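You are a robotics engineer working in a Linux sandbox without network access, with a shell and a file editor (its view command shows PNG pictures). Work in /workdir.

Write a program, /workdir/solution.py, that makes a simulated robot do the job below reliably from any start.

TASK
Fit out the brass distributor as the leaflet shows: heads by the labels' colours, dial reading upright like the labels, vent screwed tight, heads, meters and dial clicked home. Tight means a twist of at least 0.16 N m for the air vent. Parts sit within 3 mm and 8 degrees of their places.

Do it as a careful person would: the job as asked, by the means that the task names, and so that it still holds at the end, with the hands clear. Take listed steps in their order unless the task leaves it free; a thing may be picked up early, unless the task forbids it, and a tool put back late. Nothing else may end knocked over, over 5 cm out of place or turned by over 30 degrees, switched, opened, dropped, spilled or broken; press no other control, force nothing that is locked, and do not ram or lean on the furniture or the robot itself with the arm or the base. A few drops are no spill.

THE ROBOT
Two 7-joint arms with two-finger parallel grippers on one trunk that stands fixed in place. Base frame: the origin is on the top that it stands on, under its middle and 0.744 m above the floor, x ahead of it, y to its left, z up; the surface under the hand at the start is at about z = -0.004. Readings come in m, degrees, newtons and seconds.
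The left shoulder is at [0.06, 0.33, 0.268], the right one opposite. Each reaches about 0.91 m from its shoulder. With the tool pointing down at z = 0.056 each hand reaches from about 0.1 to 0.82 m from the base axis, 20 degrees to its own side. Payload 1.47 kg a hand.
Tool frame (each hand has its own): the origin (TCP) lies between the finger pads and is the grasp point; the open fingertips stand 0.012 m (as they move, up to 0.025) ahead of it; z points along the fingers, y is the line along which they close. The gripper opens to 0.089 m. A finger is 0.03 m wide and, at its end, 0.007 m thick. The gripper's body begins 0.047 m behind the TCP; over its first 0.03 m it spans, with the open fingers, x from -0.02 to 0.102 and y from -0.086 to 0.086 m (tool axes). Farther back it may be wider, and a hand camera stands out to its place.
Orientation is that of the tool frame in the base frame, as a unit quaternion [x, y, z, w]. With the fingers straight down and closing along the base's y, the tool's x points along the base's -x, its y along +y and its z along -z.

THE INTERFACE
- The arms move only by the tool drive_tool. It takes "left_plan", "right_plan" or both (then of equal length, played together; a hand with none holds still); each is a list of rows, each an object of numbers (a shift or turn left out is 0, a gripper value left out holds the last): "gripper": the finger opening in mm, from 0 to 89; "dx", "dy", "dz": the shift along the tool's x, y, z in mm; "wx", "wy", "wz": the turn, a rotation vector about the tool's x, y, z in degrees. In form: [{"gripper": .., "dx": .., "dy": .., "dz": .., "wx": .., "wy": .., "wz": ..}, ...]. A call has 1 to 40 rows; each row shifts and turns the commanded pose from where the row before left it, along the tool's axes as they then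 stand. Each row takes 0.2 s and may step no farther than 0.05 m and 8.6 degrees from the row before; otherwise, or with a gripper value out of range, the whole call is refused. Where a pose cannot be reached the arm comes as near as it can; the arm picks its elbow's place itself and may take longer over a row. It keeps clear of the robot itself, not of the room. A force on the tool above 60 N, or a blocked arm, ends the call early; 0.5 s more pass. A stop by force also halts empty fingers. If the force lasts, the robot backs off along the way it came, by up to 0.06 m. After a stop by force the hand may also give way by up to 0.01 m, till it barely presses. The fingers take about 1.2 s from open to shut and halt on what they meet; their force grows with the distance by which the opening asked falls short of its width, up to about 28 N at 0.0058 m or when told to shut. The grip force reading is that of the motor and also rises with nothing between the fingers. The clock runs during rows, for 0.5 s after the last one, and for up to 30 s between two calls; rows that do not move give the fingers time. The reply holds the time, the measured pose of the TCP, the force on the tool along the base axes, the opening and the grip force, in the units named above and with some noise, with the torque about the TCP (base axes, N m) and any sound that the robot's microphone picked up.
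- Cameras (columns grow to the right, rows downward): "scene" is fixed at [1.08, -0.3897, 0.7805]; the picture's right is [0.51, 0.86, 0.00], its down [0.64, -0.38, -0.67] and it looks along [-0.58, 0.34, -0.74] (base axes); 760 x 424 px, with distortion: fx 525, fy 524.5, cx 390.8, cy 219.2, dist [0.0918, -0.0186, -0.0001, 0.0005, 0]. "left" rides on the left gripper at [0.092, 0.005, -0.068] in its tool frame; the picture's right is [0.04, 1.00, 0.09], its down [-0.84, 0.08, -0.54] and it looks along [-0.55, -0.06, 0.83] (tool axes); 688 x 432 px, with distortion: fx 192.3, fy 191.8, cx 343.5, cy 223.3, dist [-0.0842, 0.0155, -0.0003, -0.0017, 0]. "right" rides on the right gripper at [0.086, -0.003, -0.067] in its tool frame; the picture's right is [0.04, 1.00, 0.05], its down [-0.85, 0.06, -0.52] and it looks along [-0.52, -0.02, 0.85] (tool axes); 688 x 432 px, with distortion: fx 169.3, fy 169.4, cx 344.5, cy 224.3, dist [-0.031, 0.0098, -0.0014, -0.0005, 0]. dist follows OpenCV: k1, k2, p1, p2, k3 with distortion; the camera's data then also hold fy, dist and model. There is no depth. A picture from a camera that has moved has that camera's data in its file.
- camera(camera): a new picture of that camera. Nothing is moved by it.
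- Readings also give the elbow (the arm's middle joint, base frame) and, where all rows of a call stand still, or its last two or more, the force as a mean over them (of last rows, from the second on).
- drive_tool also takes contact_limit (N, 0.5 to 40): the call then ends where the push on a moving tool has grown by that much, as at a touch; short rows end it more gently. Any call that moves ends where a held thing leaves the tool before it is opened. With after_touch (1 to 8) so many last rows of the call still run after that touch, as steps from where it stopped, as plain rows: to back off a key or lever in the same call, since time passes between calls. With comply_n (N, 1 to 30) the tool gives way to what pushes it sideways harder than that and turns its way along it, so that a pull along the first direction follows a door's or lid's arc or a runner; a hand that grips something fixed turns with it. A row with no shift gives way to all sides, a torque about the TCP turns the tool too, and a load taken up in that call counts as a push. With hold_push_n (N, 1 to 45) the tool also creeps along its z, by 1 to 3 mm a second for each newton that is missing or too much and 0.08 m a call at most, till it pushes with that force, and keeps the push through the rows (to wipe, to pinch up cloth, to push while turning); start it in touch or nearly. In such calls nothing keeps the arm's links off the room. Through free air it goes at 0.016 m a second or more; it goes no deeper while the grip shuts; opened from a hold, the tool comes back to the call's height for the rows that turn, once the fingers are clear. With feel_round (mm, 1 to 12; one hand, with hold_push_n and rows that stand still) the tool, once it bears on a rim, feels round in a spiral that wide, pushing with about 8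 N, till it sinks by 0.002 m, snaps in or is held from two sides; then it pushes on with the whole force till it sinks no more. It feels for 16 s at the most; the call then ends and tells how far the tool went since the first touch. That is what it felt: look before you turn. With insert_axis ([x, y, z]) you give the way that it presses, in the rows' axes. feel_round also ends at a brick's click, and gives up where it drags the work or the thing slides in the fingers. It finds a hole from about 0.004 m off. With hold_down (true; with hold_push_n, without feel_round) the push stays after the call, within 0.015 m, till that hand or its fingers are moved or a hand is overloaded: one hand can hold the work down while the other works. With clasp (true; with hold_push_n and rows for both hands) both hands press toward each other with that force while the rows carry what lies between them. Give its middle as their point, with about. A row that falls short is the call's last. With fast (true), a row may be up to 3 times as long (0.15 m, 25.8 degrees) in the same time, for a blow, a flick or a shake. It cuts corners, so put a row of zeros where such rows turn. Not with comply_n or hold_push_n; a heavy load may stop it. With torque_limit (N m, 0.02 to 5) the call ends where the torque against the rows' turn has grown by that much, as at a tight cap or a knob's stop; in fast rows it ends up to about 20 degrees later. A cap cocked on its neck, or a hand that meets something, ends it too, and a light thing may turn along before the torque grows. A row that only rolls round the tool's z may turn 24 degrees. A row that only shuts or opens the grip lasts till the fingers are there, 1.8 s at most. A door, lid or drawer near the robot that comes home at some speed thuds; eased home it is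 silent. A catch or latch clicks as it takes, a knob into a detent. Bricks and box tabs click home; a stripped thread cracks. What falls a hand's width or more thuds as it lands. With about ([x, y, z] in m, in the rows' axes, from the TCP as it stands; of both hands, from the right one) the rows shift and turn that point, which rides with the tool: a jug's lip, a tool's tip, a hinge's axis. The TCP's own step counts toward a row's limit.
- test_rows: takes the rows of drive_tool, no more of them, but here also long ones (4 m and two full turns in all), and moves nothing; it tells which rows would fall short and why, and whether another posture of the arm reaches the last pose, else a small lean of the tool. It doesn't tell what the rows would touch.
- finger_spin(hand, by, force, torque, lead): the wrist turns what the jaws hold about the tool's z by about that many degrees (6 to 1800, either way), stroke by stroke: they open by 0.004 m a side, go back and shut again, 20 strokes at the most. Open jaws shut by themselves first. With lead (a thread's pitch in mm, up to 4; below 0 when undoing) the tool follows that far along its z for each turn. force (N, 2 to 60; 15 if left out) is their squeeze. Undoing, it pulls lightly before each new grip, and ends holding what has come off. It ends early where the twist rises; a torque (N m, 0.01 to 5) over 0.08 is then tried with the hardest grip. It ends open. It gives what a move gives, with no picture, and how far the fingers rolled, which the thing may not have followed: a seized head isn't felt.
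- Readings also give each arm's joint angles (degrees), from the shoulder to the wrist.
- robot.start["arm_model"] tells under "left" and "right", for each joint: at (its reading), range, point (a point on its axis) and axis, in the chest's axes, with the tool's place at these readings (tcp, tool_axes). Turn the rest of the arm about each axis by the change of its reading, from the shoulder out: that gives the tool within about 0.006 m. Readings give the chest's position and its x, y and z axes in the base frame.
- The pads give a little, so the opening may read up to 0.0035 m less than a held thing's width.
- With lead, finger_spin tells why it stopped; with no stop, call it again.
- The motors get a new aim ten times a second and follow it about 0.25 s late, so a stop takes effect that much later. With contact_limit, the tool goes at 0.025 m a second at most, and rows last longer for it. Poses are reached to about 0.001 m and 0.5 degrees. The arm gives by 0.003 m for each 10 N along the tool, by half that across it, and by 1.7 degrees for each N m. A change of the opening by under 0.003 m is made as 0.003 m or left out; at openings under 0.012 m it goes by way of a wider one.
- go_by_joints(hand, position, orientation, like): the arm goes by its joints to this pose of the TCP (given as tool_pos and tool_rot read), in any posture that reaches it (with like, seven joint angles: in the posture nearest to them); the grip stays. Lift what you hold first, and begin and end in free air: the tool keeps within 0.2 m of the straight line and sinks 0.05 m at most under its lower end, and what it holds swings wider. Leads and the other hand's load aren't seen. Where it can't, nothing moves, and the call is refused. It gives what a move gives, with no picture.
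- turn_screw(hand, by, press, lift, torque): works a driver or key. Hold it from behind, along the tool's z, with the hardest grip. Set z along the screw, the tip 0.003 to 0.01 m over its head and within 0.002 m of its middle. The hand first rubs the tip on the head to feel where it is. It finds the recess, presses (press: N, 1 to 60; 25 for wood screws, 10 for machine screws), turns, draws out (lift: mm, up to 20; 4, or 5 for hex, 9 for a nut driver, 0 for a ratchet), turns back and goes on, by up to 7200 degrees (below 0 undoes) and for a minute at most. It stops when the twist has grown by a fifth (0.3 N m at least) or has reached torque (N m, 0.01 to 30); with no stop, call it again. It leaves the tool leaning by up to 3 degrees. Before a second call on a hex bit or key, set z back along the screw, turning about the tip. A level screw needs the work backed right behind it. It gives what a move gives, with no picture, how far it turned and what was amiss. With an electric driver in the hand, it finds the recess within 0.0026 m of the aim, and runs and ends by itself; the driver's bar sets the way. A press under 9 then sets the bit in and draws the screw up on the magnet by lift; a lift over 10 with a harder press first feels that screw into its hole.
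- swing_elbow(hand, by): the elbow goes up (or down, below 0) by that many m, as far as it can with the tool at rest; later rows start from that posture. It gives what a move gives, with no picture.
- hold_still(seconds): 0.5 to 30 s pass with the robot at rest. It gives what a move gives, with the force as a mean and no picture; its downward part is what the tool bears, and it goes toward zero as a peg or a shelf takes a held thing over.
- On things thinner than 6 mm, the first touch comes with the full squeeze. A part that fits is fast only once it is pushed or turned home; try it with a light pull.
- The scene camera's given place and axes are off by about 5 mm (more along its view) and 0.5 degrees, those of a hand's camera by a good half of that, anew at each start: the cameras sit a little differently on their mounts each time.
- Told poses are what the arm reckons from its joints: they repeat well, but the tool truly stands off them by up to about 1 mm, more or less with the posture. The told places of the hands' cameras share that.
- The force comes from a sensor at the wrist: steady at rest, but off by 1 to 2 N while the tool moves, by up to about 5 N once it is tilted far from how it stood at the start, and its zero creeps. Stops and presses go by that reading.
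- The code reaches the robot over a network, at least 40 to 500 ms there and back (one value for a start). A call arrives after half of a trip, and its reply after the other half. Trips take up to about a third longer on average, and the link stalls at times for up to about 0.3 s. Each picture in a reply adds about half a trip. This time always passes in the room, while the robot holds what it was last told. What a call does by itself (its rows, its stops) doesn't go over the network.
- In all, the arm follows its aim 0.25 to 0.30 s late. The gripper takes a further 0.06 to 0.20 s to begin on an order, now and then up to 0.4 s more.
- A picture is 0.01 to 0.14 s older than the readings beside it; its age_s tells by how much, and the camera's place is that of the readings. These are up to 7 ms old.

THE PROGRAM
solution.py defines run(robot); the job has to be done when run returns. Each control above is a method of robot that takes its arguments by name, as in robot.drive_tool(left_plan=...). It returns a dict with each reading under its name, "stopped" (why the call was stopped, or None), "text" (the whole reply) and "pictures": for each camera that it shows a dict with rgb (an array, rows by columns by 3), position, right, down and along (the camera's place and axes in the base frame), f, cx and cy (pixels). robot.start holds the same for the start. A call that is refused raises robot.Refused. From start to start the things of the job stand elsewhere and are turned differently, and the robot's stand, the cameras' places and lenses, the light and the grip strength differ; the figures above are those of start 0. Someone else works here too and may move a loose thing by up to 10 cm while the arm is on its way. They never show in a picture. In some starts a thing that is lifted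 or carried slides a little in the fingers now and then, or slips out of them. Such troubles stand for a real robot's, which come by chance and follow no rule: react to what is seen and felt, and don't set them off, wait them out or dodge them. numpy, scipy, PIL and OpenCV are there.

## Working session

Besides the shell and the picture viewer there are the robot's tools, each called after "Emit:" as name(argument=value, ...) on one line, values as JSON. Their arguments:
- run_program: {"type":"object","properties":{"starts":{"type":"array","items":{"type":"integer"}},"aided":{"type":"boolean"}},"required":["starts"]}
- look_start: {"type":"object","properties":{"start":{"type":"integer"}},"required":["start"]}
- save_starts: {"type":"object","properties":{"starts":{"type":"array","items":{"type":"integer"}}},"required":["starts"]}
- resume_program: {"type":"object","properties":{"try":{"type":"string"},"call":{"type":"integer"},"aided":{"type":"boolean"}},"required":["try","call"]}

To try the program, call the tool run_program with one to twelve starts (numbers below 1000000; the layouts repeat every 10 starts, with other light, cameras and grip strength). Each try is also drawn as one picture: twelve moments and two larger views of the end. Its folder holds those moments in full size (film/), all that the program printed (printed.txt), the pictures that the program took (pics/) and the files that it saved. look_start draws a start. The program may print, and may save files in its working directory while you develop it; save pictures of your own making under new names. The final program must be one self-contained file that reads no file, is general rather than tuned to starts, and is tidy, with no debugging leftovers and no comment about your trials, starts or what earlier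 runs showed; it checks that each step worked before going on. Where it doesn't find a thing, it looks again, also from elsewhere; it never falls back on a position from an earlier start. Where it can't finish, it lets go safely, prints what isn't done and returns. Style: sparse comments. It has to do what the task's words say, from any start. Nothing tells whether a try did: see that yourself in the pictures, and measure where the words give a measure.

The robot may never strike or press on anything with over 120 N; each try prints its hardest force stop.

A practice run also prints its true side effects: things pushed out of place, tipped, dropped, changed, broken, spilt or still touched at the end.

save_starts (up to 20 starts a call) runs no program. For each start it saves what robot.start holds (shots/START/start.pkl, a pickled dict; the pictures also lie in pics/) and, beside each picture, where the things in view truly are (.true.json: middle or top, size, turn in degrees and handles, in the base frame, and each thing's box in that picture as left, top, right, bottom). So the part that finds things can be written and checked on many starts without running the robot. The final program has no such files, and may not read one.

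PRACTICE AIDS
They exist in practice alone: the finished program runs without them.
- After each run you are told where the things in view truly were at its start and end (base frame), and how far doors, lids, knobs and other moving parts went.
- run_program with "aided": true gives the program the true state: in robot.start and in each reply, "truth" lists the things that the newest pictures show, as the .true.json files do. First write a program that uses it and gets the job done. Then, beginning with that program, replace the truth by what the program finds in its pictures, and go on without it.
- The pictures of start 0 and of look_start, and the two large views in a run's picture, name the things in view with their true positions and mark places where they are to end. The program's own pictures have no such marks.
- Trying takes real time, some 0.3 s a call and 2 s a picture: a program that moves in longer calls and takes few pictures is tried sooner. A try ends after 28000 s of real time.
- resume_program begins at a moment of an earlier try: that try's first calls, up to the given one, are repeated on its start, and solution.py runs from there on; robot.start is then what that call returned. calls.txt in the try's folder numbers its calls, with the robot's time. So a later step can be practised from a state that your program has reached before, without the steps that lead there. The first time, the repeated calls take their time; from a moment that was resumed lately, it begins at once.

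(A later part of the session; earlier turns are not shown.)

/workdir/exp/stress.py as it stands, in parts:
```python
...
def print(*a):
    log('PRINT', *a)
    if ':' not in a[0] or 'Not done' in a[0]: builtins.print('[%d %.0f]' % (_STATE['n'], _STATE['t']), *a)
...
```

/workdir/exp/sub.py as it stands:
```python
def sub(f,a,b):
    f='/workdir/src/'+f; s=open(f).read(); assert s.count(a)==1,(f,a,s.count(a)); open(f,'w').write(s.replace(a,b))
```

```bash
cd /workdir && cat src/i_plan.py src/j_hand.py
```

```text
# ---------------------------------------------------------------- choosing holds and places

Hold = collections.namedtuple("Hold", "cost p R q opening width")
Place = collections.namedtuple("Place", "cost p R q")
Move = collections.namedtuple("Move", "cost hold place")
HOVER = 0.04


def pad_inset(points, width):
    return np.minimum(15 - np.abs(points[..., 0]), finger_reach(width) - points[..., 2])


def at_rest(part, axis, tilt):
    """For a held part that is set down at this tilt: the way up in the tool frame, and the height of its foot in mm."""
    cosine, sine = np.cos(np.radians(tilt)), np.sin(np.radians(tilt))
    return axis * cosine + unit(axis * axis[2] - UP) * sine, (part.shape.r * sine - part.shape.z * cosine).max() * part.size


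def tip_heights(part, feet, axis, width, tilt):
    """How many mm the fingertips stay above the ground when the part, held so, is set down at this tilt."""
    up, height = at_rest(part, axis, tilt)
    return (finger_reach(width) * UP - feet) @ up - np.abs(up) @ (15.5, width / 2 + 7, 0) + height


def pad_places(part, stretch, lean, tilt, bare, centred):
    """Where the part's foot may lie in the tool frame with this stretch between the pads, and on how much they bear.

    With the part set down at this tilt, the fingertips stay bare mm above its lowest point.
    """
    heights = np.linspace(0, part.shape.length, 60)
    heights, radii = heights * part.size, part.shape.radius_at(heights) * part.size
    held, radius = np.linspace(*stretch, 24) * part.size, part.shape.radius_at(np.mean(stretch)) * part.size
    tip, axis = finger_reach(2 * radius), turn(EY, -lean) @ -UP
    feet = grid((0,) if centred else np.arange(-20, 21, 2), (0,), tip - np.arange(-8, 26, 0.7)) - axis * held.mean()
    bearing = ramp(pad_inset(feet[:, None] + axis * held[:, None], 2 * radius), 0, 4).mean(1) * np.ptp(held)
    wider = radii > radius + 0.3
    bulge = np.sqrt(radii[wider, None] ** 2 - radius ** 2) * np.cross(EY, axis)
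    in_the_way = np.vstack([axis * heights[wider, None] + share * bulge for share in np.linspace(-1, 1, 7)])
    fits = (bearing > 4.5) & (pad_inset(feet[:, None] + in_the_way, 2 * radius) < -2).all(1)
    fits &= tip_heights(part, feet, axis, 2 * radius, tilt) > bare
    fits &= feet[:, 2] + (heights * axis[2] - radii * abs(axis[0])).min() > -36
    return feet[fits], bearing[fits]


def crosswise(part, leans, tilt, bare, centred=False):
    """Families of holds that close across the part: width, and for each orientation the foot's places and their costs."""
    axis = part.axis
    if abs(axis[2]) > 0.94:
        closings = [unit(np.cross(axis, turn(UP, yaw) @ EX)) for yaw in range(0, 360, 15 if centred else 30)]
    else:
        closings = [turn(axis, roll + flip) @ unit(np.cross(UP, axis)) for flip in (0, 180) for roll in (0, -12, 12, -24, 24)]
    for rank, stretch in enumerate(part.kind.grips):
        places = [(lean, *pad_places(part, stretch, lean, tilt, bare, centred)) for lean in leans]
        yield (2 * part.shape.radius_at(np.mean(stretch)) * part.size,
               [(np.column_stack([np.cross(axis, y), y, -axis]) @ turn(EY, lean), feet, 16 / bearing.clip(0, 22) + 0.2 * rank)
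                for lean, feet, bearing in places for y in closings])


def lengthwise(part, slants):
    """Families of holds that take a lying part by its ends or at a slant to them; it may turn as the fingers close."""
    across = unit(np.cross(UP, part.axis))
    along = part.axis if abs(part.axis[2]) < 0.35 else np.cross(across, UP)
    for slant in slants if abs(part.axis[2]) < 0.9 else ():
        level = np.column_stack([across, along, np.cross(across, along)]) @ turn(UP, slant)
        cosine = part.axis @ level[:, 1]
        ends = (np.outer((-1, 1), part.shape.r) * np.sqrt(abs(1 - cosine ** 2)) + part.shape.z * cosine) * part.size
        width, foot = np.ptp(ends), (part.p - part.middle) / MM
        foot -= level[:, 1] * (foot @ level[:, 1] + ends.min() + width / 2)
        middles = grid(np.arange(-12, 13, 2), (0,), finger_reach(width) - np.arange(2, 15))
        middles = middles[pad_inset(middles, width) >= 3]
        options = []
        for flip, pitch in itertools.product((0, 180), range(-30, 46, 15)):
            R = level @ turn(UP, flip) @ turn(EY, pitch)
            clear = middles[tip_heights(part, middles + foot @ R, part.axis @ R, width, part.kind.rests[1]) > 1.3]
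            options.append((R, clear + foot @ R, 1.5 + 8 / pad_inset(clear, width)))
        yield width, options


def holds(arm, part, families):
    """For each family and orientation the best hold that the arm reaches and the room allows, the best first."""
    room, found = arm.room, []
    for width, options in families:
        options = [(R, feet, costs) for R, feet, costs in options if len(feet) and angle_between(R[:, 2], -UP) < 66]
        if not options:
            continue
        Rs = np.array([R for R, _, _ in options])
        rough = np.array([part.p - R @ feet.mean(0) * MM for R, feet, _ in options])
        q, strain = arm.postures(rough + UP * HOVER, Rs)
        strain = np.maximum(strain, arm.postures(rough, Rs)[1]) + 0.1 * arm.effort(q) + 2.5 * np.abs(Rs[:, 2, 1])
        corners = grid((-15.5, 15.5), (-width / 2 - 7, width / 2 + 7), (finger_reach(width),)) * MM
        poses = []
        for k in np.flatnonzero(np.isfinite(strain)):
            R, feet, costs = options[k]
            ps = part.p - feet @ R.T * MM
            lowest = ps[:, None] + corners @ R.T
            above = (lowest[..., 2] - room.ground(lowest)).min(1) / MM
            costs = np.where(above > 0.6, costs + strain[k] + 12 * norm(ps - part.middle) + ramp(above, 1.8, 0.6), np.inf)
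            poses += [(costs[i], ps[i], k) for i in peaks(-costs, ps, 3.5 * MM, 16)]
        if not poses:
            continue
        costs, ps, ks = (np.array(column) for column in zip(*poses))
        best, free = {}, room.gripper_room(ps, Rs[ks], width, part, far=0.002) > 0.3 * MM
        for opening, penalty in ((width + 5, 1.0), (width + 8, 0.4), (width + 14, 0)):
            costs, ps, ks = costs[free], ps[free], ks[free]
            free = room.gripper_room(ps, Rs[ks], opening, part, far=0.002) > 0.8 * MM
            beside = room.gripper_room(ps + 0.003 * UP, Rs[ks], opening, part, far=0.0045)
            for i in np.flatnonzero(free & (beside > 0)):
                cost, k = costs[i] + penalty + 400 * (0.0045 - beside[i]), ks[i]
                if k not in best or cost < best[k].cost:
                    best[k] = Hold(cost, ps[i], Rs[k], q[k], opening, width)
        found += best.values()
    lifts = UP * np.arange(0.008, HOVER + 0.02, 0.008)[:, None]
    return (hold for hold in sorted(found, key=lambda hold: hold.cost)
            if room.gripper_room(hold.p + lifts, hold.R, hold.opening, part, far=0.002).min() > 0)


def pose_costs(arm, ps, Rs, opening, part):
    """The posture above each tool pose, and how awkward and cramped the pose is."""
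    q, strain = arm.postures(ps + UP * HOVER, Rs)
    costs = np.maximum(strain, arm.postures(ps, Rs)[1])
    costs[arm.room.gripper_room(ps, Rs, opening, part, far=0.002) < 0] = np.inf
    return q, costs + 150 * (0.01 - arm.room.gripper_room(ps + 0.008 * UP, Rs, opening, part, far=0.01))


def release_gap(part, hold):
    return min(max(2 * part.shape.radius * part.size, hold.width) + 9, 89)


def best_place(arm, part, hold, ps, Rs, extra=0):
    q, costs = pose_costs(arm, ps, Rs, release_gap(part, hold), part)
    costs += extra + 0.25 * norm(Rs[..., 1] - hold.R[:, 1])
    k = costs.argmin()
    return Place(costs[k], ps[k], Rs[k], q[k])


def free_spots(room, part, count=8):
    """Clear places on the board, and a cost for each."""
    spots = room.board.world(grid(np.arange(-335, 336, 10), np.arange(-90, 91, 10)))
    clear = np.minimum(norm(spots[:, None] - room.board.world([(*at, 0) for at, *_ in HOLDERS])).min(1) - 0.008, 0.06)
    for body, height in itertools.product(room.solids(room.board, part), (0.005, 0.02)):
        clear = np.minimum(clear, body.distance(spots + UP * height))
    costs = 60 * (0.06 - clear) + 4 * norm(spots - part.p) + 20 * (clear < part.shape.radius * MM + 0.016)
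    if part.upright:
        costs += 6 * norm(spots - room.distributor.p) + 5 * (norm(spots - part.p) < 0.04)
    for spot in room.spots_tried:
        costs += 4 * (norm(spots - spot) < 0.06)
    chosen = peaks(-costs, spots, 0.04, count)
    return spots[chosen], costs[chosen]


def standing_up_costs(arm, part, middles, axes, tilt):
    """For each pose of the lying part, how hard it would be to come at it from its top end."""
    grips = middles + axes * (np.mean(part.kind.grips[0]) - part.shape.middle[2]) * MM
    costs = []
    for flip, pitch in ((0, 57 - tilt), (180, tilt - 45)):
        Rs = np.array([facing(heading(axis) + flip, pitch) for axis in axes])
        costs.append(pose_costs(arm, grips + 0.004 * UP - 0.025 * Rs[..., 2], Rs, 2 * part.shape.radius + 12, part)[1])
    return np.min(costs, 0)


def resting_place(arm, part, hold, tilt, spots, costs):
    """At which of these spots to set the part down at this tilt, once it is held so."""
    axis, middle = part.axis @ hold.R, (part.middle - hold.p) @ hold.R
    up, height = at_rest(part, axis, tilt)
    height = height * MM + norm(part.middle - part.p) * axis @ up
    points, margins = gripper_cloud(round(hold.width))
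    if ((points - middle) @ up + height < margins + MM).any():
        return Place(np.inf, None, None, None)
    yaws = range(0, 360, 20)
    Rs = np.tile([facing(yaw) @ swing(up, -UP) for yaw in yaws], (len(spots), 1, 1))
    middles, costs = np.repeat(spots, len(yaws), 0) + UP * height, np.repeat(costs, len(yaws))
    if 0 < tilt < 180:
        costs[arm.room.part_room(part, middles - Rs @ axis * norm(part.middle - part.p) + UP * MM, Rs @ axis) < 0] = np.inf
        costs += standing_up_costs(arm, part, middles, Rs @ axis, tilt).clip(0, 8)
    return best_place(arm, part, hold, middles - Rs @ middle, Rs, costs)


def seating_place(arm, part, hold, seat):
    """Where the tool ends when it has brought the part home, once it is held so."""
    distributor = arm.room.distributor
    spins = (0,) if part.kind is DIAL else range(0, 360, 15)
    Rs = np.array([distributor.R @ turn(UP, spin) @ part.R.T @ hold.R for spin in spins])
    return best_place(arm, part, hold, distributor.world(seat - UP * part.kind.depth) - Rs @ ((part.p - hold.p) @ hold.R), Rs)


def best_move(candidates, place_for):
    """The hold and the place that are best together; its cost is infinite where there is none."""
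    best = Move(np.inf, None, None)
    for hold in candidates:
        if hold.cost + 0.5 > best.cost:
            break
        place = place_for(hold)
        if hold.cost + place.cost < best.cost:
            best = Move(hold.cost + place.cost, hold, place)
    return best


def move_to_seat(arm, part, seat):
    bare = part.kind.depth * part.size + 3 if part.shape.radius < 14 else 12
    return best_move(holds(arm, part, crosswise(part, (0,), 0, bare, True)), lambda hold: seating_place(arm, part, hold, seat))


def move_to_rest(arm, part, tilt):
    leans = {sign * (tilt + pitch) for sign in (-1, 1) for pitch in range(-60, 61, 10) if 0 <= tilt + pitch <= 180}
    families = [*crosswise(part, sorted(leans), tilt, 1.6 if tilt else 3.6), *lengthwise(part, (0,) if tilt else ())]
    spots, costs = free_spots(arm.room, part)
    place_for = functools.partial(resting_place, arm, part, tilt=tilt, spots=spots, costs=costs)
    move = best_move(holds(arm, part, families), place_for)
    if tilt and not move.hold:
        move = best_move(holds(arm, part, lengthwise(part, range(-75, 76, 15))), place_for)
        move = move._replace(cost=move.cost + 5)
    return move


# ---------------------------------------------------------------- handling the parts

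class Hand(Arm):
    GIVE = np.array([0.15, 0.15, 0.4]) * MM
    TWIST = 0.24

    def __init__(self, *arguments):
        super().__init__(*arguments)
        self.hold, self.zero = None, np.zeros(3)

    push = property(lambda self: self.force - self.zero)
    carried = property(lambda self: self.held.at(self.p + self.R @ self.held.p, self.R @ self.held.R))
    holding = property(lambda self: self.gap > 3)
    clicked = property(lambda self: "snap" in self.heard or "click" in self.heard)

    def tare(self):
        self.zero, self.heard = self.force, ""

    def touch(self, by, step, limit=3.0):
        """Shifts the tool, at most by so much, till something is felt, and tells whether it was."""
        return bool(self.shift(by, step=step, contact_limit=limit)["stopped"])

    def land(self, p, beyond):
        """Goes down to a touch that is expected with the tool at p, slowly at the end."""
        self.tare()
        return self.touch(p + UP * 0.005 - self.p, 0.004) or self.touch(p - UP * beyond - self.p, 0.0012)

    def bear(self, force):
        """One step toward pushing straight down with this force."""
        step = (self.push - UP * force) * self.GIVE
        self.shift(step.clip(-0.004, 0.004), rest=2)

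    def ease(self):
        for _ in range(8):
            if self.push[2] < 3.5 and norm(self.push[:2]) < 4:
                break
            self.bear(1.5)

    def press(self, lowest, most):
        """Pushes down ever harder, not below this height, and tells whether it came to a click or to this force."""
        for _ in range(24):
            if self.clicked or self.push[2] >= most or self.p[2] < lowest:
                break
            self.bear(min(self.push[2] + 9, most + 5))
        firm = self.push[2] >= most
        self.ease()
        return self.clicked or firm

    def rise(self, by=HOVER):
        stopped = self.shift(UP * by, step=0.012)["stopped"]
        if stopped:
            raise Trouble(f"the hand stopped on its way up: {stopped}")

    def open_wide(self, *poses):
        """Opens the fingers as far as there is room here and at these poses, to give the camera a free view."""
        ps, Rs = (np.array(column) for column in zip((self.p, self.R), *poses))
        gap = next((gap for gap in (80, 65, 50) if self.room.gripper_room(ps, Rs, gap).min() > 0.005), None)
        if gap and abs(gap - self.gap) > 3:
            self.grip(gap)
        return gap

    def feel(self, point, beyond):
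        """Sets the shut fingers down on this point, and returns by how much it lies higher than thought."""
        Rs = np.array([facing(yaw) for yaw in range(0, 360, 15)])
        p = point + UP * finger_reach(0) * MM
        q, costs = pose_costs(self, np.tile(p + UP * 0.003, (len(Rs), 1)), Rs, 0, None)
        if not np.isfinite(costs.min()):
            raise Trouble("the fingertips can't be brought there")
        self.grip(0)
        self.travel(q[(costs + 0.2 * self.effort(q)).argmin()])
        if not self.land(p, beyond) or self.p[2] > p[2] + beyond:
            self.rise()
            raise Trouble("what was seen is not felt there")
        return self.p[2] - p[2]

    def drag(self, part):
        """Draws a part that the fingers can't get round toward a clear place, with the fingertips on top of it."""
        way = (free_spots(self.room, part, 1)[0][0] - part.middle) * (1, 1, 0)
        self.feel(part.top, 0.008)
        self.bear(5)
        self.touch(0.035 * unit(way), 0.003, 10.0)
        self.rise()

    def approach(self, part, hold):
        """Goes above the hold, looks again, and returns where the tool has to go."""
        if not self.open_wide((hold.p + UP * HOVER, hold.R)):
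            self.grip(hold.opening)
        self.reach(hold.q, hold.p + UP * HOVER, hold.R)
        view, others, before = self.look(), self.room.solids(part), copy.copy(part)
        if self.room.seen(part.middle[None], view, part)[0]:
            twin = copy.copy(part)
            twin.fit([view], others, leeway(1.5, 0.1, 0.1, 3))
            if twin.score < 0.45 * part.score or norm(twin.middle - part.middle) > 0.004:
                raise Trouble(f"the {part.kind.name} is no longer where it was")
            part.fit([*part.views[:3], view], others, leeway(1, 0.1, 0, 0))
        return hold.p + part.middle - before.middle

    def close_on(self, part, hold):
        p = self.approach(part, hold)
        self.grip(hold.opening)
        self.align(p + UP * HOVER, hold.R)
        self.land(p, 0)
        if self.p[2] < p[2] + 0.003:
            self.grip(0)
            if abs(self.gap + 0.7 - hold.width) < 2.8 or self.holding and abs(part.axis @ hold.R[:, 1]) > 0.1:
                self.room.parts.remove(part)
                self.hold, self.held = hold._replace(width=self.gap), part.at(np.zeros(3), hold.R.T @ part.R)
                self.held.p = (part.middle - self.p) @ self.R * (1, 0, 1) - self.held.middle
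                return
            self.grip(max(hold.opening, self.gap + 4))
        self.rise()
        raise Trouble(f"the fingers did not get hold of the {part.kind.name}")

    def lift(self):
        self.rise(HOVER + 0.01)
        self.check_grip()

    def check_grip(self):
        if abs(self.gap - self.hold.width) > 3:
            raise Trouble(f"the {self.held.kind.name} has slipped")

    def let_go(self):
        self.ease()
        part = self.carried
        self.grip(release_gap(part, self.hold))
        self.held, part.handled = None, True
        self.room.parts.append(part)
        self.rise(0.06)
        return part

    def set_down(self, place):
        self.reach(place.q, place.p + UP * HOVER, place.R)
        if not self.land(place.p, 0.04) or not self.holding:
            raise Trouble(f"the {self.held.kind.name} is not felt to come down")
        return self.let_go()

    def put_by(self):
        """Frees the hand after a step that went wrong."""
        self.rest(4)
        if not self.holding:
            part, self.held = self.carried, None
            part.p[2], part.R, part.handled = self.room.ground(part.p[None])[0], np.eye(3), True
            self.room.parts.append(part)
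            self.rise()
            return
        self.rise(0.03)
        part, hold = self.carried, self.hold._replace(p=self.p, R=self.R)
        places = [resting_place(self, part, hold, tilt, *free_spots(self.room, part)) for tilt in part.kind.rests[:2]]
        place = next((place for place in places if np.isfinite(place.cost)), self.hold)
        with contextlib.suppress(Trouble):
            self.reach(place.q, place.p + UP * HOVER, place.R)
        self.land(np.append(self.p[:2], place.p[2]), 0.04)
        self.let_go()

    def squared(self):
        """The orientation of the tool in which the held part stands as it is to on the distributor."""
        axes = self.room.distributor.R
        return axes @ self.held.R.T if self.held.kind is DIAL else swing(self.carried.axis, axes[:, 2]) @ self.R

    def bring(self, place, seat):
        """Carries the held part to its seat and lowers it till it touches."""
        kind = self.held.kind
        self.reach(place.q, place.p + UP * (kind.depth + (36 if kind in HEADS.values() else 24)) * MM, place.R)
        view, part = self.look(), self.carried
        self.check_grip()
        self.room.track_distributor([view], part)
        if kind is DIAL:
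            read_dial(part, [view], ())
            self.held.R = self.R.T @ part.R
        R = self.squared()
        rim = self.room.distributor.world(seat) - R @ self.held.p
        self.align(rim + UP * (self.p - rim)[2], R)
        self.land(rim, (kind.depth + 6) * MM)

    def caught(self):
        """Whether the held part is stopped on two opposite sides, as it is in a hole or on a stud."""
        start, ends = self.p, []
        for side in (1, -1):
            if not self.touch(start + side * 0.0035 * self.R[:, 1] - self.p, 0.0006, 2.5):
                self.shift(start - self.p, step=0.002)
                return False
            ends.append(self.p)
        self.shift((ends[0] - ends[1]) / 2)
        return True

    def home_height(self, seat):
        """The height of the tool with the held part home in this seat."""
        return (self.room.distributor.world(seat - UP * self.held.kind.depth) - self.R @ self.held.p)[2]

    def engage(self, seat):
        """Works the held part into or over its seat, feeling for it if need be."""
        kind, home = self.held.kind, self.home_height(seat)

        def deep():
            self.check_grip()
            return self.clicked or self.p[2] < home + 0.45 * kind.depth * MM

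        for attempt in range(4):
            if attempt:
                self.rest(3, hold_push_n=6.0, feel_round=3.0 + attempt)
                self.ease()
            if deep():
                return
            self.touch(UP * (home - 0.004 - self.p[2]), 0.0012, 6.0)
            if deep() or self.caught():
                return
        raise Trouble(f"the {kind.name} does not go into its seat")

    def screw_tight(self):
        for _ in range(3):
            reply = self.call("finger_spin", hand=self.name, by=1000, force=20, torque=self.TWIST, lead=1.5)
            if reply["stopped"]:
                return "torque" in reply["stopped"]
        return False

    def secure(self, seat):
        """Screws or pushes the held part in, and tells whether it is fast.

        An insert only has to lie in its seat; the dial would turn in the grip, and is left for the fingertips.
        """
        kind = self.held.kind
        if kind is VENT:
            return self.screw_tight()
        self.press(self.home_height(seat) - 0.003, 5 if kind in (INSERT, DIAL) else 35)
        return self.clicked or kind is INSERT

    def press_on(self, part):
        """Pushes a part home with shut fingers, and tells whether it is fast."""
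        self.feel(part.top, 0.008)
        fast = self.press(self.p[2] - 0.015, 50)
        self.rise()
        return fast

    def loosen(self):
        """Takes the held part off a seat on which it sits wrongly."""
        if self.held.kind is VENT:
            self.call("finger_spin", hand=self.name, by=-1800, force=28, lead=-1.5)
            self.grip(0)
        start = self.p
        self.shift(UP * 0.016, step=0.002, rest=2)
        if self.push[2] < -8:
            self.shift(start - self.p, step=0.002, rest=2)
            self.let_go()
            raise Trouble("the part does not come off its seat")
```

```bash
cd /workdir && cat src/k_job.py; cat exp/dbg.py exp/trace.py exp/stress.py; ls runs
```

```text
# ---------------------------------------------------------------- finding things

class Scout:
    """Keeps what is known of the room up to date, with the cameras of both hands."""

    def __init__(self, robot):
        self.robot, self.room = robot, Room()
        readings = dict(robot.start)
        self.hands = [Hand(robot, name, self.room, readings) for name in HANDS]
        self.rounds = 0

    def park(self, but=None):
        for hand in sorted(self.hands, key=lambda hand: -hand.side * hand.p[1]):
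            if hand is not but:
                hand.park()

    def glance(self):
        """A picture by each camera from where it is."""
        mounts = {"scene": np.zeros(6), **{hand.name: hand.mount for hand in self.hands}}
        views = [View(name, self.robot.camera(camera=name)["pictures"][name], mount) for name, mount in mounts.items()]
        for view, hand in itertools.product(views, self.hands):
            for points, _ in gripper_pieces(round(hand.gap))[:-2]:
                view.cover(points @ hand.R.T + hand.p)
        return views

    def tour(self, hand, targets, distance, variety, without=(), earlier=()):
        self.park(but=hand)
        hand.open_wide()
        views = list(earlier)
        for target in targets:
            views.append(hand.look_from(hand.viewpoints(target + AROUND, distance, views, without, variety)))
        return views

    def look_everywhere(self):
        """Wide pictures of the board and close ones of the distributor, from other places each time."""
        board, wide, close = self.room.board, [], []
        aside = turn(UP, 137 * self.rounds) @ EX * 50 * min(self.rounds, 2)
        self.rounds += 1
        for hand in self.hands[::-1]:
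            half = hand.side * np.sign(board.R[1, 0])
            wide += self.tour(hand, board.world(aside + [(290 * half, -60, 10), (340 * half, 50, 10), (250 * half, 0, 10)]), 0.27, 1.5)
            close += self.tour(hand, self.room.distributor.world(aside / 2 + [(0, 0, 50)] * 3), 0.21, 4)
        return wide, close

    def survey(self, earlier):
        """Finds everything, and returns the labels' colours. The wide pictures are added to the earlier ones."""
        room = self.room
        for hand in self.hands:
            hand.mount[:] = 0
        views = self.glance() + earlier[-6:]
        for view in views:
            view.settle(np.zeros(3))
        room.distributor = find_distributor(views, 1.02, 0.004)
        room.board = find_board(views, room.distributor)
        room.leaflet = find_leaflet(views, room.table)
        room.parts = []
        self.park()
        wide, close = self.look_everywhere()
        earlier += wide
        if calibrate(room.distributor, room.board, close, wide) < 0.55:
            raise Trouble("the distributor is not made out clearly")
        hand = self.hands[self.rounds % 2 - 1]
        self.park(but=hand)
        error = hand.feel(room.distributor.world((64, BACK, BAR_TOP)), 0.005)
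        hand.rise(0.06)
        for body in (room.distributor, room.board):
            body.p[2] += error
        adjust([room.distributor, room.board], [leeway(5, 0.01, 0.3, 2), leeway(5, 2, 0, 2)], close + wide,
               [(2.5, 0.4), (1.5, 0.4), (1, 0.4)])
        room.track_leaflet(wide + close)
        self.find_parts(wide + close)
        return self.read_labels(close)

    def read_labels(self, views):
        """The colour of each column's label."""
        distributor = self.room.distributor
        for hand in self.hands * 2:
            shares = label_shares(self.room, views)
            orders = sorted(itertools.permutations(range(3)), key=lambda order: -shares[range(3), order].sum())
            if shares[range(3), orders[0]].sum() > shares[range(3), orders[1]].sum() + 0.15:
                return [COLOURS[k] for k in orders[0]]
            views = views + self.tour(hand, distributor.world([(x, -70, PLATE_TOP + 2) for x in COLUMNS]), 0.17, 1.5)
        raise Trouble("the labels can't be read")

    def find_parts(self, views):
        """Searches these pictures for the parts that are missing."""
        room, farther = self.room, 50 * min(self.rounds - 1, 3)
        spots = room.board.world(grid(*(np.arange(-half, half, 3) for half in BOARD_HALF + 150 + farther)))
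        spots = spots[np.minimum(*[norm(spots - hand.chain.shoulder) for hand in self.hands]) < Arm.REACH]
        for kind in KINDS:
            count = kind.count - sum(part.kind is kind for part in room.parts)
            if count > 0:
                room.parts += [part for part in search(kind, room, views, spots, room.parts, count)[:count] if part.score > LIKELY]

    def find_near(self, part, views):
        """The part as these pictures show it at or near its last place, or None."""
        room = self.room
        twin, others = copy.copy(part), [other for other in room.parts if other is not part]
        twin.settle_in(room, views, others)
        for reach in (0.015, 0.14):
            spots = part.middle + grid(*[np.arange(-reach, reach, 0.003)] * 2)
            twin = max([twin, *search(part.kind, room, views, spots, others, 1)], key=lambda found: found.score)
            if twin.score > max(SURE, 0.65 * part.score):
                break
        again = copy.copy(twin)
        again.settle_in(room, views, others)
        twin = max(twin, again, key=lambda found: found.score)
        twin.handled = part.handled
        return twin if twin.score > LIKELY else None

    def inspect(self, hand, part):
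        """Takes a close look at a part, brings it and its neighbours up to date, and returns it as it is now."""
        room = self.room
        views = self.tour(hand, [part.middle] * 2, 0.17, 0, [part])
        refine(room.board, views, leeway(1, 0.02, 0, 0.1), (2, 1), room.solids(room.board), room.board.local(part.p))
        for other in room.loose():
            if other is not part and norm(other.p - part.p) < 0.2 and len(best_views(room, views, other.middle, 2, other)) == 2:
                score = other.rate(views, room.solids(other))
                moved = self.find_near(other, views) if score < 0.4 * other.score else None
                if moved and moved.score > max(SURE, 2 * score):
                    room.parts[room.parts.index(other)] = moved
        now = self.find_near(part, views)
        if not now or now.score < 1.1 * SURE:
            views = self.tour(hand, [(now or part).middle] * 2, 0.17, 1.5, [part], views)
            now = self.find_near(part, views)
        room.parts.remove(part)
        for other in room.parts:
            other.views = []
        if now:
            room.parts.append(now)
        if not now or norm(now.middle - part.middle) > 0.03:
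            raise Trouble(f"the {part.kind.name} is no longer where it was")
        if now.kind is DIAL and now.upright and not read_dial(now, views, room.solids(now)):
            raise Trouble("the dial's face can't be read")
        return now

    def find_distributor_again(self):
        room, views = self.room, self.glance()
        before = room.distributor
        found = find_distributor(views, before.size, before.p[2])
        found.p[2] = before.p[2]
        room.move_distributor(max(before, found, key=lambda body: edge_agreement(body, views, body.p[None], body.R[None], 3)[0]))
        hand = min(self.hands, key=lambda hand: norm(hand.p - found.p))
        room.track_distributor(self.tour(hand, room.distributor.world([(0, 0, 50)] * 3), 0.21, 4))

    def on_seat(self, part, seat, views):
        """Moves the part to where the pictures show it on this seat, and tells whether they do."""
        room, depth = self.room, part.kind.depth
        room.track_distributor(views)
        fits = [part.at(room.distributor.world(seat - UP * sunk), room.distributor.R) for sunk in np.arange(depth, 0, -3)]
        for twin in fits:
            twin.fit(views, room.solids(part), leeway(0.4, 1.5, 0.4, 0))
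        best = max(fits, key=lambda twin: twin.score + 0.04 * (twin is fits[0]))
        if best.score < 0.2 or part.kind is DIAL and not read_dial(best, views, ()):
            return False
        part.p, part.R = best.p, best.R
        return True


def label_shares(room, views):
    """For each column and colour, the share of the label that shows it."""
    found, seen = np.zeros((3, 3)), np.full((3, 1), 20)
    for view, (column, x) in itertools.product(views, enumerate(COLUMNS)):
        points = room.distributor.world(grid(x + np.linspace(-19, 19, 9), np.linspace(-71, -57, 5), (PLATE_TOP + 0.5,)))
        points = points[room.seen(points, view)]
        seen[column] += len(points)
        found[column] += [view.tally(view.paints(), PAINTS.index(colour), points[None])[0][0] for colour in COLOURS]
    return found / seen


# ---------------------------------------------------------------- the job

class Step:
    """One seat to fill. fast: the part in it has clicked or come tight."""

    def __init__(self, kind, seat):
        self.kind, self.seat, self.fast, self.fittings = kind, np.array(seat), False, 0


class Job(Scout):
    TRIES = 24

    def plan(self, part, step, hands):
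        """The next move that brings the part toward its seat: its cost, the hand, the move, and the tilt that it ends at."""
        options = [(np.inf, min(hands, key=lambda hand: abs(norm(hand.chain.shoulder - part.p) - 0.5)), None, 0)]
        detour = 3 * len(self.room.spots_tried)
        stages = [(0, None), (6 + detour, 0)] if part.upright else [(6, 0)]
        stages.append((10 + detour, part.kind.rests[1]))
        if part.axis[2] < -0.9:
            stages.append((16 + detour, 180))
        for (later, tilt), hand in itertools.product(stages, hands):
            if later + 1.5 < min(option[0] for option in options):
                move = move_to_seat(hand, part, step.seat) if tilt is None else move_to_rest(hand, part, tilt)
                options.append((later + move.cost, hand, move, tilt))
        return min(options, key=lambda option: option[0])

    def choose(self, step):
        """The part to go on with, and the hand for it."""
        room = self.room
        if room.distributor_lost:
            self.find_distributor_again()
        if sum(part.kind is step.kind for part in room.parts) < step.kind.count:
            self.find_parts(sum(self.look_everywhere(), []))
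        parts = room.loose(step.kind)
        if not parts:
            raise Trouble("none is to be seen")
        parts = [part for part in parts if part.handled or room.sunk(part, step.seat) is not None] or parts
        plans = [self.plan(part, step, self.hands) for part in parts]
        k = np.argmin([plan[0] for plan in plans])
        return parts[k], plans[k][1]

    def askew(self, part):
        return angle_between(part.R[:, 0], self.room.distributor.R[:, 0]) if part.kind is DIAL else 0

    def confirm(self, part, step, views):
        """Counts the part as fitted if it was made fast and the pictures show it in its place."""
        if step.fast and self.on_seat(part, step.seat, views):
            home = self.room.distributor.world(step.seat - UP * part.kind.depth)
            if norm(part.p - home) < 0.0027 and self.askew(part) < 6:
                part.p, part.fitted = home, True
        return part.fitted

    def fasten(self, hand, step):
        """Makes the part fast that the hand holds on the seat, and tells whether it is seen to be home."""
        hand.engage(step.seat)
        step.fittings += 1
        step.fast = hand.secure(step.seat)
        part = hand.let_go()
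        hand.open_wide()
        if not step.fast and part.kind is not VENT and self.on_seat(part, step.seat, [hand.look()]):
            if self.askew(part) < min(2 + step.fittings, 5):
                step.fast = hand.press_on(part)
                hand.open_wide()
        return step.fast and self.confirm(part, step, [hand.look()])

    def advance(self, step):
        """Makes one move toward filling the seat, and tells whether it is filled."""
        part, hand = self.choose(step)
        part = self.inspect(hand, part)
        on_seat = self.room.sunk(part, step.seat) is not None
        if on_seat and self.confirm(part, step, part.views):
            return True
        cost, hand, move, tilt = self.plan(part, step, [hand])
        if not np.isfinite(cost):
            if not on_seat and not np.isfinite(self.plan(part, step, self.hands)[0]):
                hand.drag(part)
            raise Trouble("the fingers can't get round it")
        hand.close_on(part, move.hold)
        if on_seat and tilt is None and step.fittings % 3 and not (step.fast and self.askew(part) > 5):
            hand.align(hand.p, hand.squared())
            return self.fasten(hand, step)
        if on_seat:
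            hand.loosen()
        step.fast = False
        hand.lift()
        if tilt is None:
            hand.bring(move.place, step.seat)
            return self.fasten(hand, step)
        laid = hand.set_down(move.place)
        if tilt or part.upright:
            self.room.spots_tried.append(laid.middle)
        return False

    def free_hands(self):
        for hand in self.hands:
            if hand.held:
                hand.put_by()

    def persist(self, name, tries, action):
        """Repeats an action till it gives a result. After a setback the hands prefer other poses."""
        for _ in range(tries):
            for hand in self.hands:
                hand.visited = []
            try:
                self.free_hands()
                result = action()
                if result:
                    return result
            except Trouble as trouble:
                print(f"{name}: {trouble}")
                for hand in self.hands:
                    hand.shunned += hand.visited
        return None

    def fit_out(self, step):
        tries = itertools.count(1)

        def action():
            if next(tries) % 8 == 0:
                self.room.parts = [part for part in self.room.parts if part.fitted or part.kind is not step.kind]
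            return self.advance(step)

        self.room.spots_tried = []
        for hand in self.hands:
            hand.shunned = []
        return self.persist(step.kind.name, self.TRIES, action)

    def work(self):
        """Takes the leaflet's steps in their order, and returns what is left undone."""
        colours = self.persist("survey", 4, functools.partial(self.survey, []))
        if not colours:
            return [kind.name for kind in KINDS]
        steps = [Step(VENT, VENT_SEAT), *[Step(METER, seat) for seat in METER_SEATS], *[Step(INSERT, seat) for seat in VALVE_SEATS],
                 *[Step(HEADS[colour], seat) for colour, seat in zip(colours, VALVE_SEATS)], Step(DIAL, DIAL_SEAT)]
        return [step.kind.name for step in itertools.dropwhile(self.fit_out, steps)]

    def withdraw(self):
        self.park()
        return True


def run(robot):
    job = Job(robot)
    undone = job.work()
    if not job.persist("withdrawing", 4, job.withdraw):
        undone.append("hands clear")
    print("Not done: " + ", ".join(undone) if undone else "The distributor is fitted out.")
def _true(name, near):
    T = [t for t in (_STATE['truth'] or []) if t['name'] == name]
    return min(T, key=lambda t: norm(near - t['centre'])) if T else None
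def _err(part):
    t = _true(part.kind.name, part.middle)
    return '' if t is None else 'ERR %s tilt %.0f/%.0f%s' % (np.round((part.middle - t['centre']) * 1000, 1), angle_between(part.axis, UP), t['tilt'], ' yaw %.0f' % wrap(heading(part.R[:, 0]) - t['yaw']) if part.kind is DIAL else '')
def _derr(D):
    t = _true('brass distributor', D.p)
    return '' if t is None else 'DERR %s %.1f' % (np.round((D.world((0, 0, 31.8)) - t['centre']) * 1000, 1), wrap(heading(D.R[:, 0]) - t['yaw']))
def _after(cls, name, f):
    old = getattr(cls, name)
    def new(self, *a, **k):
        r = old(self, *a, **k); f(self, r, *a); return r
    setattr(cls, name, new)
_SNAP = []
def _snap(s, r):
    room = s.room; B = lambda b: (b.p.copy(), b.R.copy(), b.size)
    _SNAP.append(dict(n=_STATE['n'], name=s.name, mount=s.mount.copy(), wood=s.wood, D=B(room.distributor), B=B(room.board), L=B(room.leaflet),
                      parts=[(p.kind.name, p.p.copy(), p.R.copy(), p.fitted, p.score) for p in room.parts], held=s.held and (s.held.kind.name, s.held.p.copy(), s.held.R.copy())))
    pickle.dump(_SNAP, open('snap.pkl', 'wb'))
    if s.held: log('HELD', s.held.kind.name, _err(s.carried))
_after(Arm, 'look', _snap)
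_after(Job, 'survey', lambda s, r, *a: log('SURVEY', r, _derr(s.room.distributor), s.room.board.size, [h.mount[:3] * 1000 for h in s.hands]))
_after(Job, 'find_parts', lambda s, r, *a: log('PARTS', ' '.join('%s %.2f' % (p.kind.name[:4], p.score) for p in s.room.loose())))
_after(Job, 'inspect', lambda s, r, *a: log('INSPECT', r.kind.name, r.score, r.middle * 1000, _err(r)))
_after(Hand, 'feel', lambda s, r, *a: log('HEIGHT', r * 1000))
_after(Hand, 'approach', lambda s, r, part, hold: log('APPROACH cost', hold.cost, 'w', hold.width, 'lean %d' % np.degrees(np.arctan2(part.axis @ hold.R[:, 0], -part.axis @ hold.R[:, 2])), 'moved', (r - hold.p) * 1000, part.score, _err(part)))
_after(Room, 'track_distributor', lambda s, r, *a: log('TRACK', r, s.distributor.p * 1000, heading(s.distributor.R[:, 0]), _derr(s.distributor)))
for _n in ('bring', 'engage', 'secure'):
    _after(Hand, _n, lambda s, r, *a, n=_n: log(n.upper(), s.held.kind.name, s.room.distributor.local(s.carried.p) - a[-1], s.heard))
_after(Job, 'on_seat', lambda s, r, part, seat, views: log('ONSEAT', r, part.kind.name, part.rate(views, s.room.solids(part)), s.room.distributor.local(part.p) - seat, s.askew(part), _err(part)))
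_after(Job, 'confirm', lambda s, r, part, step, views: log('CONFIRM', r, part.kind.name, step.fast))
def _wrap(name, f):
    old = globals()[name]
    def new(*a):
        r = old(*a); f(r); return r
    globals()[name] = new
_wrap('label_shares', lambda r: log('LABELS', r.ravel()))
_wrap('calibrate', lambda r: log('CALIB', r))
import resource
_after(Hand, 'let_go', lambda s, r: log('LETGO', r.kind.name, s.heard))
_run = run
def run(robot):
    t0 = time.process_time()
    _run(Traced(robot))
    log('END cpu', time.process_time() - t0, 'real', time.time() - _STATE['t0'], 'MB', resource.getrusage(0).ru_maxrss // 1024)
import pickle, time, builtins
_LOG = open('log.txt', 'w')
_STATE = dict(t=0.0, n=0, truth={}, pics=0, t0=time.time())
def log(*a):
    with np.printoptions(suppress=True, precision=2, linewidth=200):
        builtins.print('%4d %6.1f' % (_STATE['n'], _STATE['t']), *[round(float(x), 2) if isinstance(x, (float, np.floating)) else x for x in a], file=_LOG, flush=True)
def print(*a):
    log('PRINT', *a); builtins.print('[%d %.0f]' % (_STATE['n'], _STATE['t']), *a)
class Traced:
    def __init__(s, robot):
        s._r = robot; s.start = robot.start; s.Refused = robot.Refused; s._read = {}; s._meta = []
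        s._note(robot.start)
    def _note(s, r):
        s._read.update({a: b for a, b in r.items() if a.startswith(('left_', 'right_'))})
        _STATE['t'] = r.get('time_s', _STATE['t'])
        if r.get('truth'): _STATE['truth'] = r['truth']
        for k, p in (r.get('pictures') or {}).items():
            s._meta.append(dict({a: b for a, b in p.items() if a != 'rgb'}, name=k, n=_STATE['n'], read=dict(s._read), truth=r.get('truth')))
            pickle.dump(s._meta, open('meta.pkl', 'wb'))
    def __getattr__(s, name):
        def f(**k):
            h = k.get('hand') or k.get('camera') or ('left' if 'left_plan' in k else 'right')
            _STATE['n'] += 1
            try: r = getattr(s._r, name)(**k)
            except s.Refused as e:
                log('  ', name, 'REFUSED', e, {a: np.round(b, 3) for a, b in k.items() if a in ('like', 'position')}); raise
            s._note(r)
            if name == 'camera':
                log('   cam', h); return r
            ex = {a: b for a, b in r.items() if not a.startswith(('left_', 'right_', 'chest', 'text', 'truth', 'pictures', 'time_s', 'left joints', 'right joints', 'stopped in', 'stops so')) and b is not None}
            if 'stopped' in ex: ex['stopped'] = ex['stopped'].split('; the comm')[0].replace('the force on the tool changed by as much as was asked', 'TOUCH')
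            o = {a: b for a, b in k.items() if a not in ('left_plan', 'right_plan', 'position', 'orientation', 'like', 'hand')}
            rows = k.get(h + '_plan')
            if rows:
                o['d'] = [round(sum(x.get(a, 0) for x in rows), 1) for a in ('dx', 'dy', 'dz')]
                if 'gripper' in rows[0]: o['g'] = round(rows[0]['gripper'])
            if 'like' in k: o['q'] = np.round(r[h + '_joint angles']).astype(int).tolist(); o['dq'] = int(np.abs(np.array(k['like']) - r[h + '_joint angles']).max())
            log('  ', {'drive_tool': 'dt', 'go_by_joints': 'go'}.get(name, name), h[0], str(o).replace("'", ''), np.array(r[h + '_tool_pos']) * 1000, 'F', r[h + '_ft_force'], 'gap', r[h + '_finger_gap'] * 1000, ex or '')
            return r
        return f
_RNG = np.random.default_rng()
_travel = Arm.travel
_DROPS = []
def _dropping(self, goal):
    if not self.held or len(_DROPS) >= 7 or _RNG.random() > 0.27:
        return _travel(self, goal)
    route = next((r for r in self.routes(goal) if self.shortfall(r) < MM), None)
    if route is None:
        return _travel(self, goal)
    w = np.array([self.effort(a, b) for a, b in zip(route, route[1:])]) + 1e-6
    k = _RNG.choice(len(w), p=w / w.sum())
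    for a, b in zip(route[:k], route[1:k + 1]): self.hop(a, b)
    self.hop(route[k], route[k] + (route[k + 1] - route[k]) * _RNG.uniform(0.2, 1))
    _DROPS.append(1); log('DROP', self.held.kind.name, self.room.distributor.local(self.carried.middle))
    self.grip(self.gap + 14); self.rest(3); self.grip(0)
    raise Trouble('test drop')
Arm.travel = _dropping
def print(*a):
    log('PRINT', *a)
    if ':' not in a[0] or 'Not done' in a[0]: builtins.print('[%d %.0f]' % (_STATE['n'], _STATE['t']), *a)
Job.TRIES = 12
002_start0
003_start0
004_start0
005_start4
005_start6
006_start4
006_start7
007_start1
007_start21
007_start22
007_start23
007_start25
007_start26
007_start27
007_start28
007_start29
007_start8
008_start9
009_start0
009_start5
010_start0
010_start1
010_start22
010_start23
010_start4
010_start5
010_start6
010_start7
010_start8
010_start9
011_start8
012_start1
012_start33
012_start38
012_start44
012_start47
012_start5
012_start6
013_start1
013_start35
013_start38
013_start5
013_start52
013_start59
014_start60
014_start61
014_start62
014_start63
014_start64
014_start66
014_start67
014_start69
```

```bash
cd /workdir && python3 - <<'E'
import sys; sys.path.insert(0,'exp')
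from sub import sub
sub('src/k_job.py','''            except Trouble as trouble:
                print(f"{name}: {trouble}")''','''            except (Trouble, ValueError) as trouble:
                print(f"{name}: {trouble}")''')
E
cp -r src exp/src_015; ./mk.sh exp/dbg.py exp/stress.py && echo ok; cat exp/drops.py
```

```text
ok
exec(open('/workdir/exp/lib.py').read())
for d in sorted(glob.glob('runs/%s*'%sys.argv[1])):
    L=open(d+'/log.txt').readlines(); M=load_run(d); print('==',d); last=None; c=0
    for i,l in enumerate(L):
        n=int(l.split()[0])
        if 'DROP' in l:
            name=re.search(r'DROP ([a-z ]*) ',l)[1]; p=np.array(re.search(r'\} \[(.*?)\]',L[i+1])[1].split(),float)
            before=[t['centre'] for m in M if m['n']<n for t in m['truth'] or [] if t['name']==name]
            T=[t for m in M if n<m['n']<n+60 for t in m['truth'] or [] if t['name']==name and min(norm(np.array(before)-t['centre']))>0.003]
            print('\n',re.sub(' +',' ',l.strip()),'tcp',p,'->',T and (np.array(T[0]['centre'])*1000,T[0]['tilt'],round(norm((np.array(T[0]['centre'])*1000-p)[:2]))),end='\n      ')
        elif 'PRINT' in l and 'test drop' not in l: print(n,l.split(':')[-1].strip()[-26:],end='; ')
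    print()Traceback (most recent call last):
  File "<stdin>", line 3, in <module>
  File "/workdir/exp/sub.py", line 2, in sub
    f='/workdir/src/'+f; s=open(f).read(); assert s.count(a)==1,(f,a,s.count(a)); open(f,'w').write(s.replace(a,b))
                           ~~~~^^^
FileNotFoundError: [Errno 2] No such file or directory: '/workdir/src/src/k_job.py'
```

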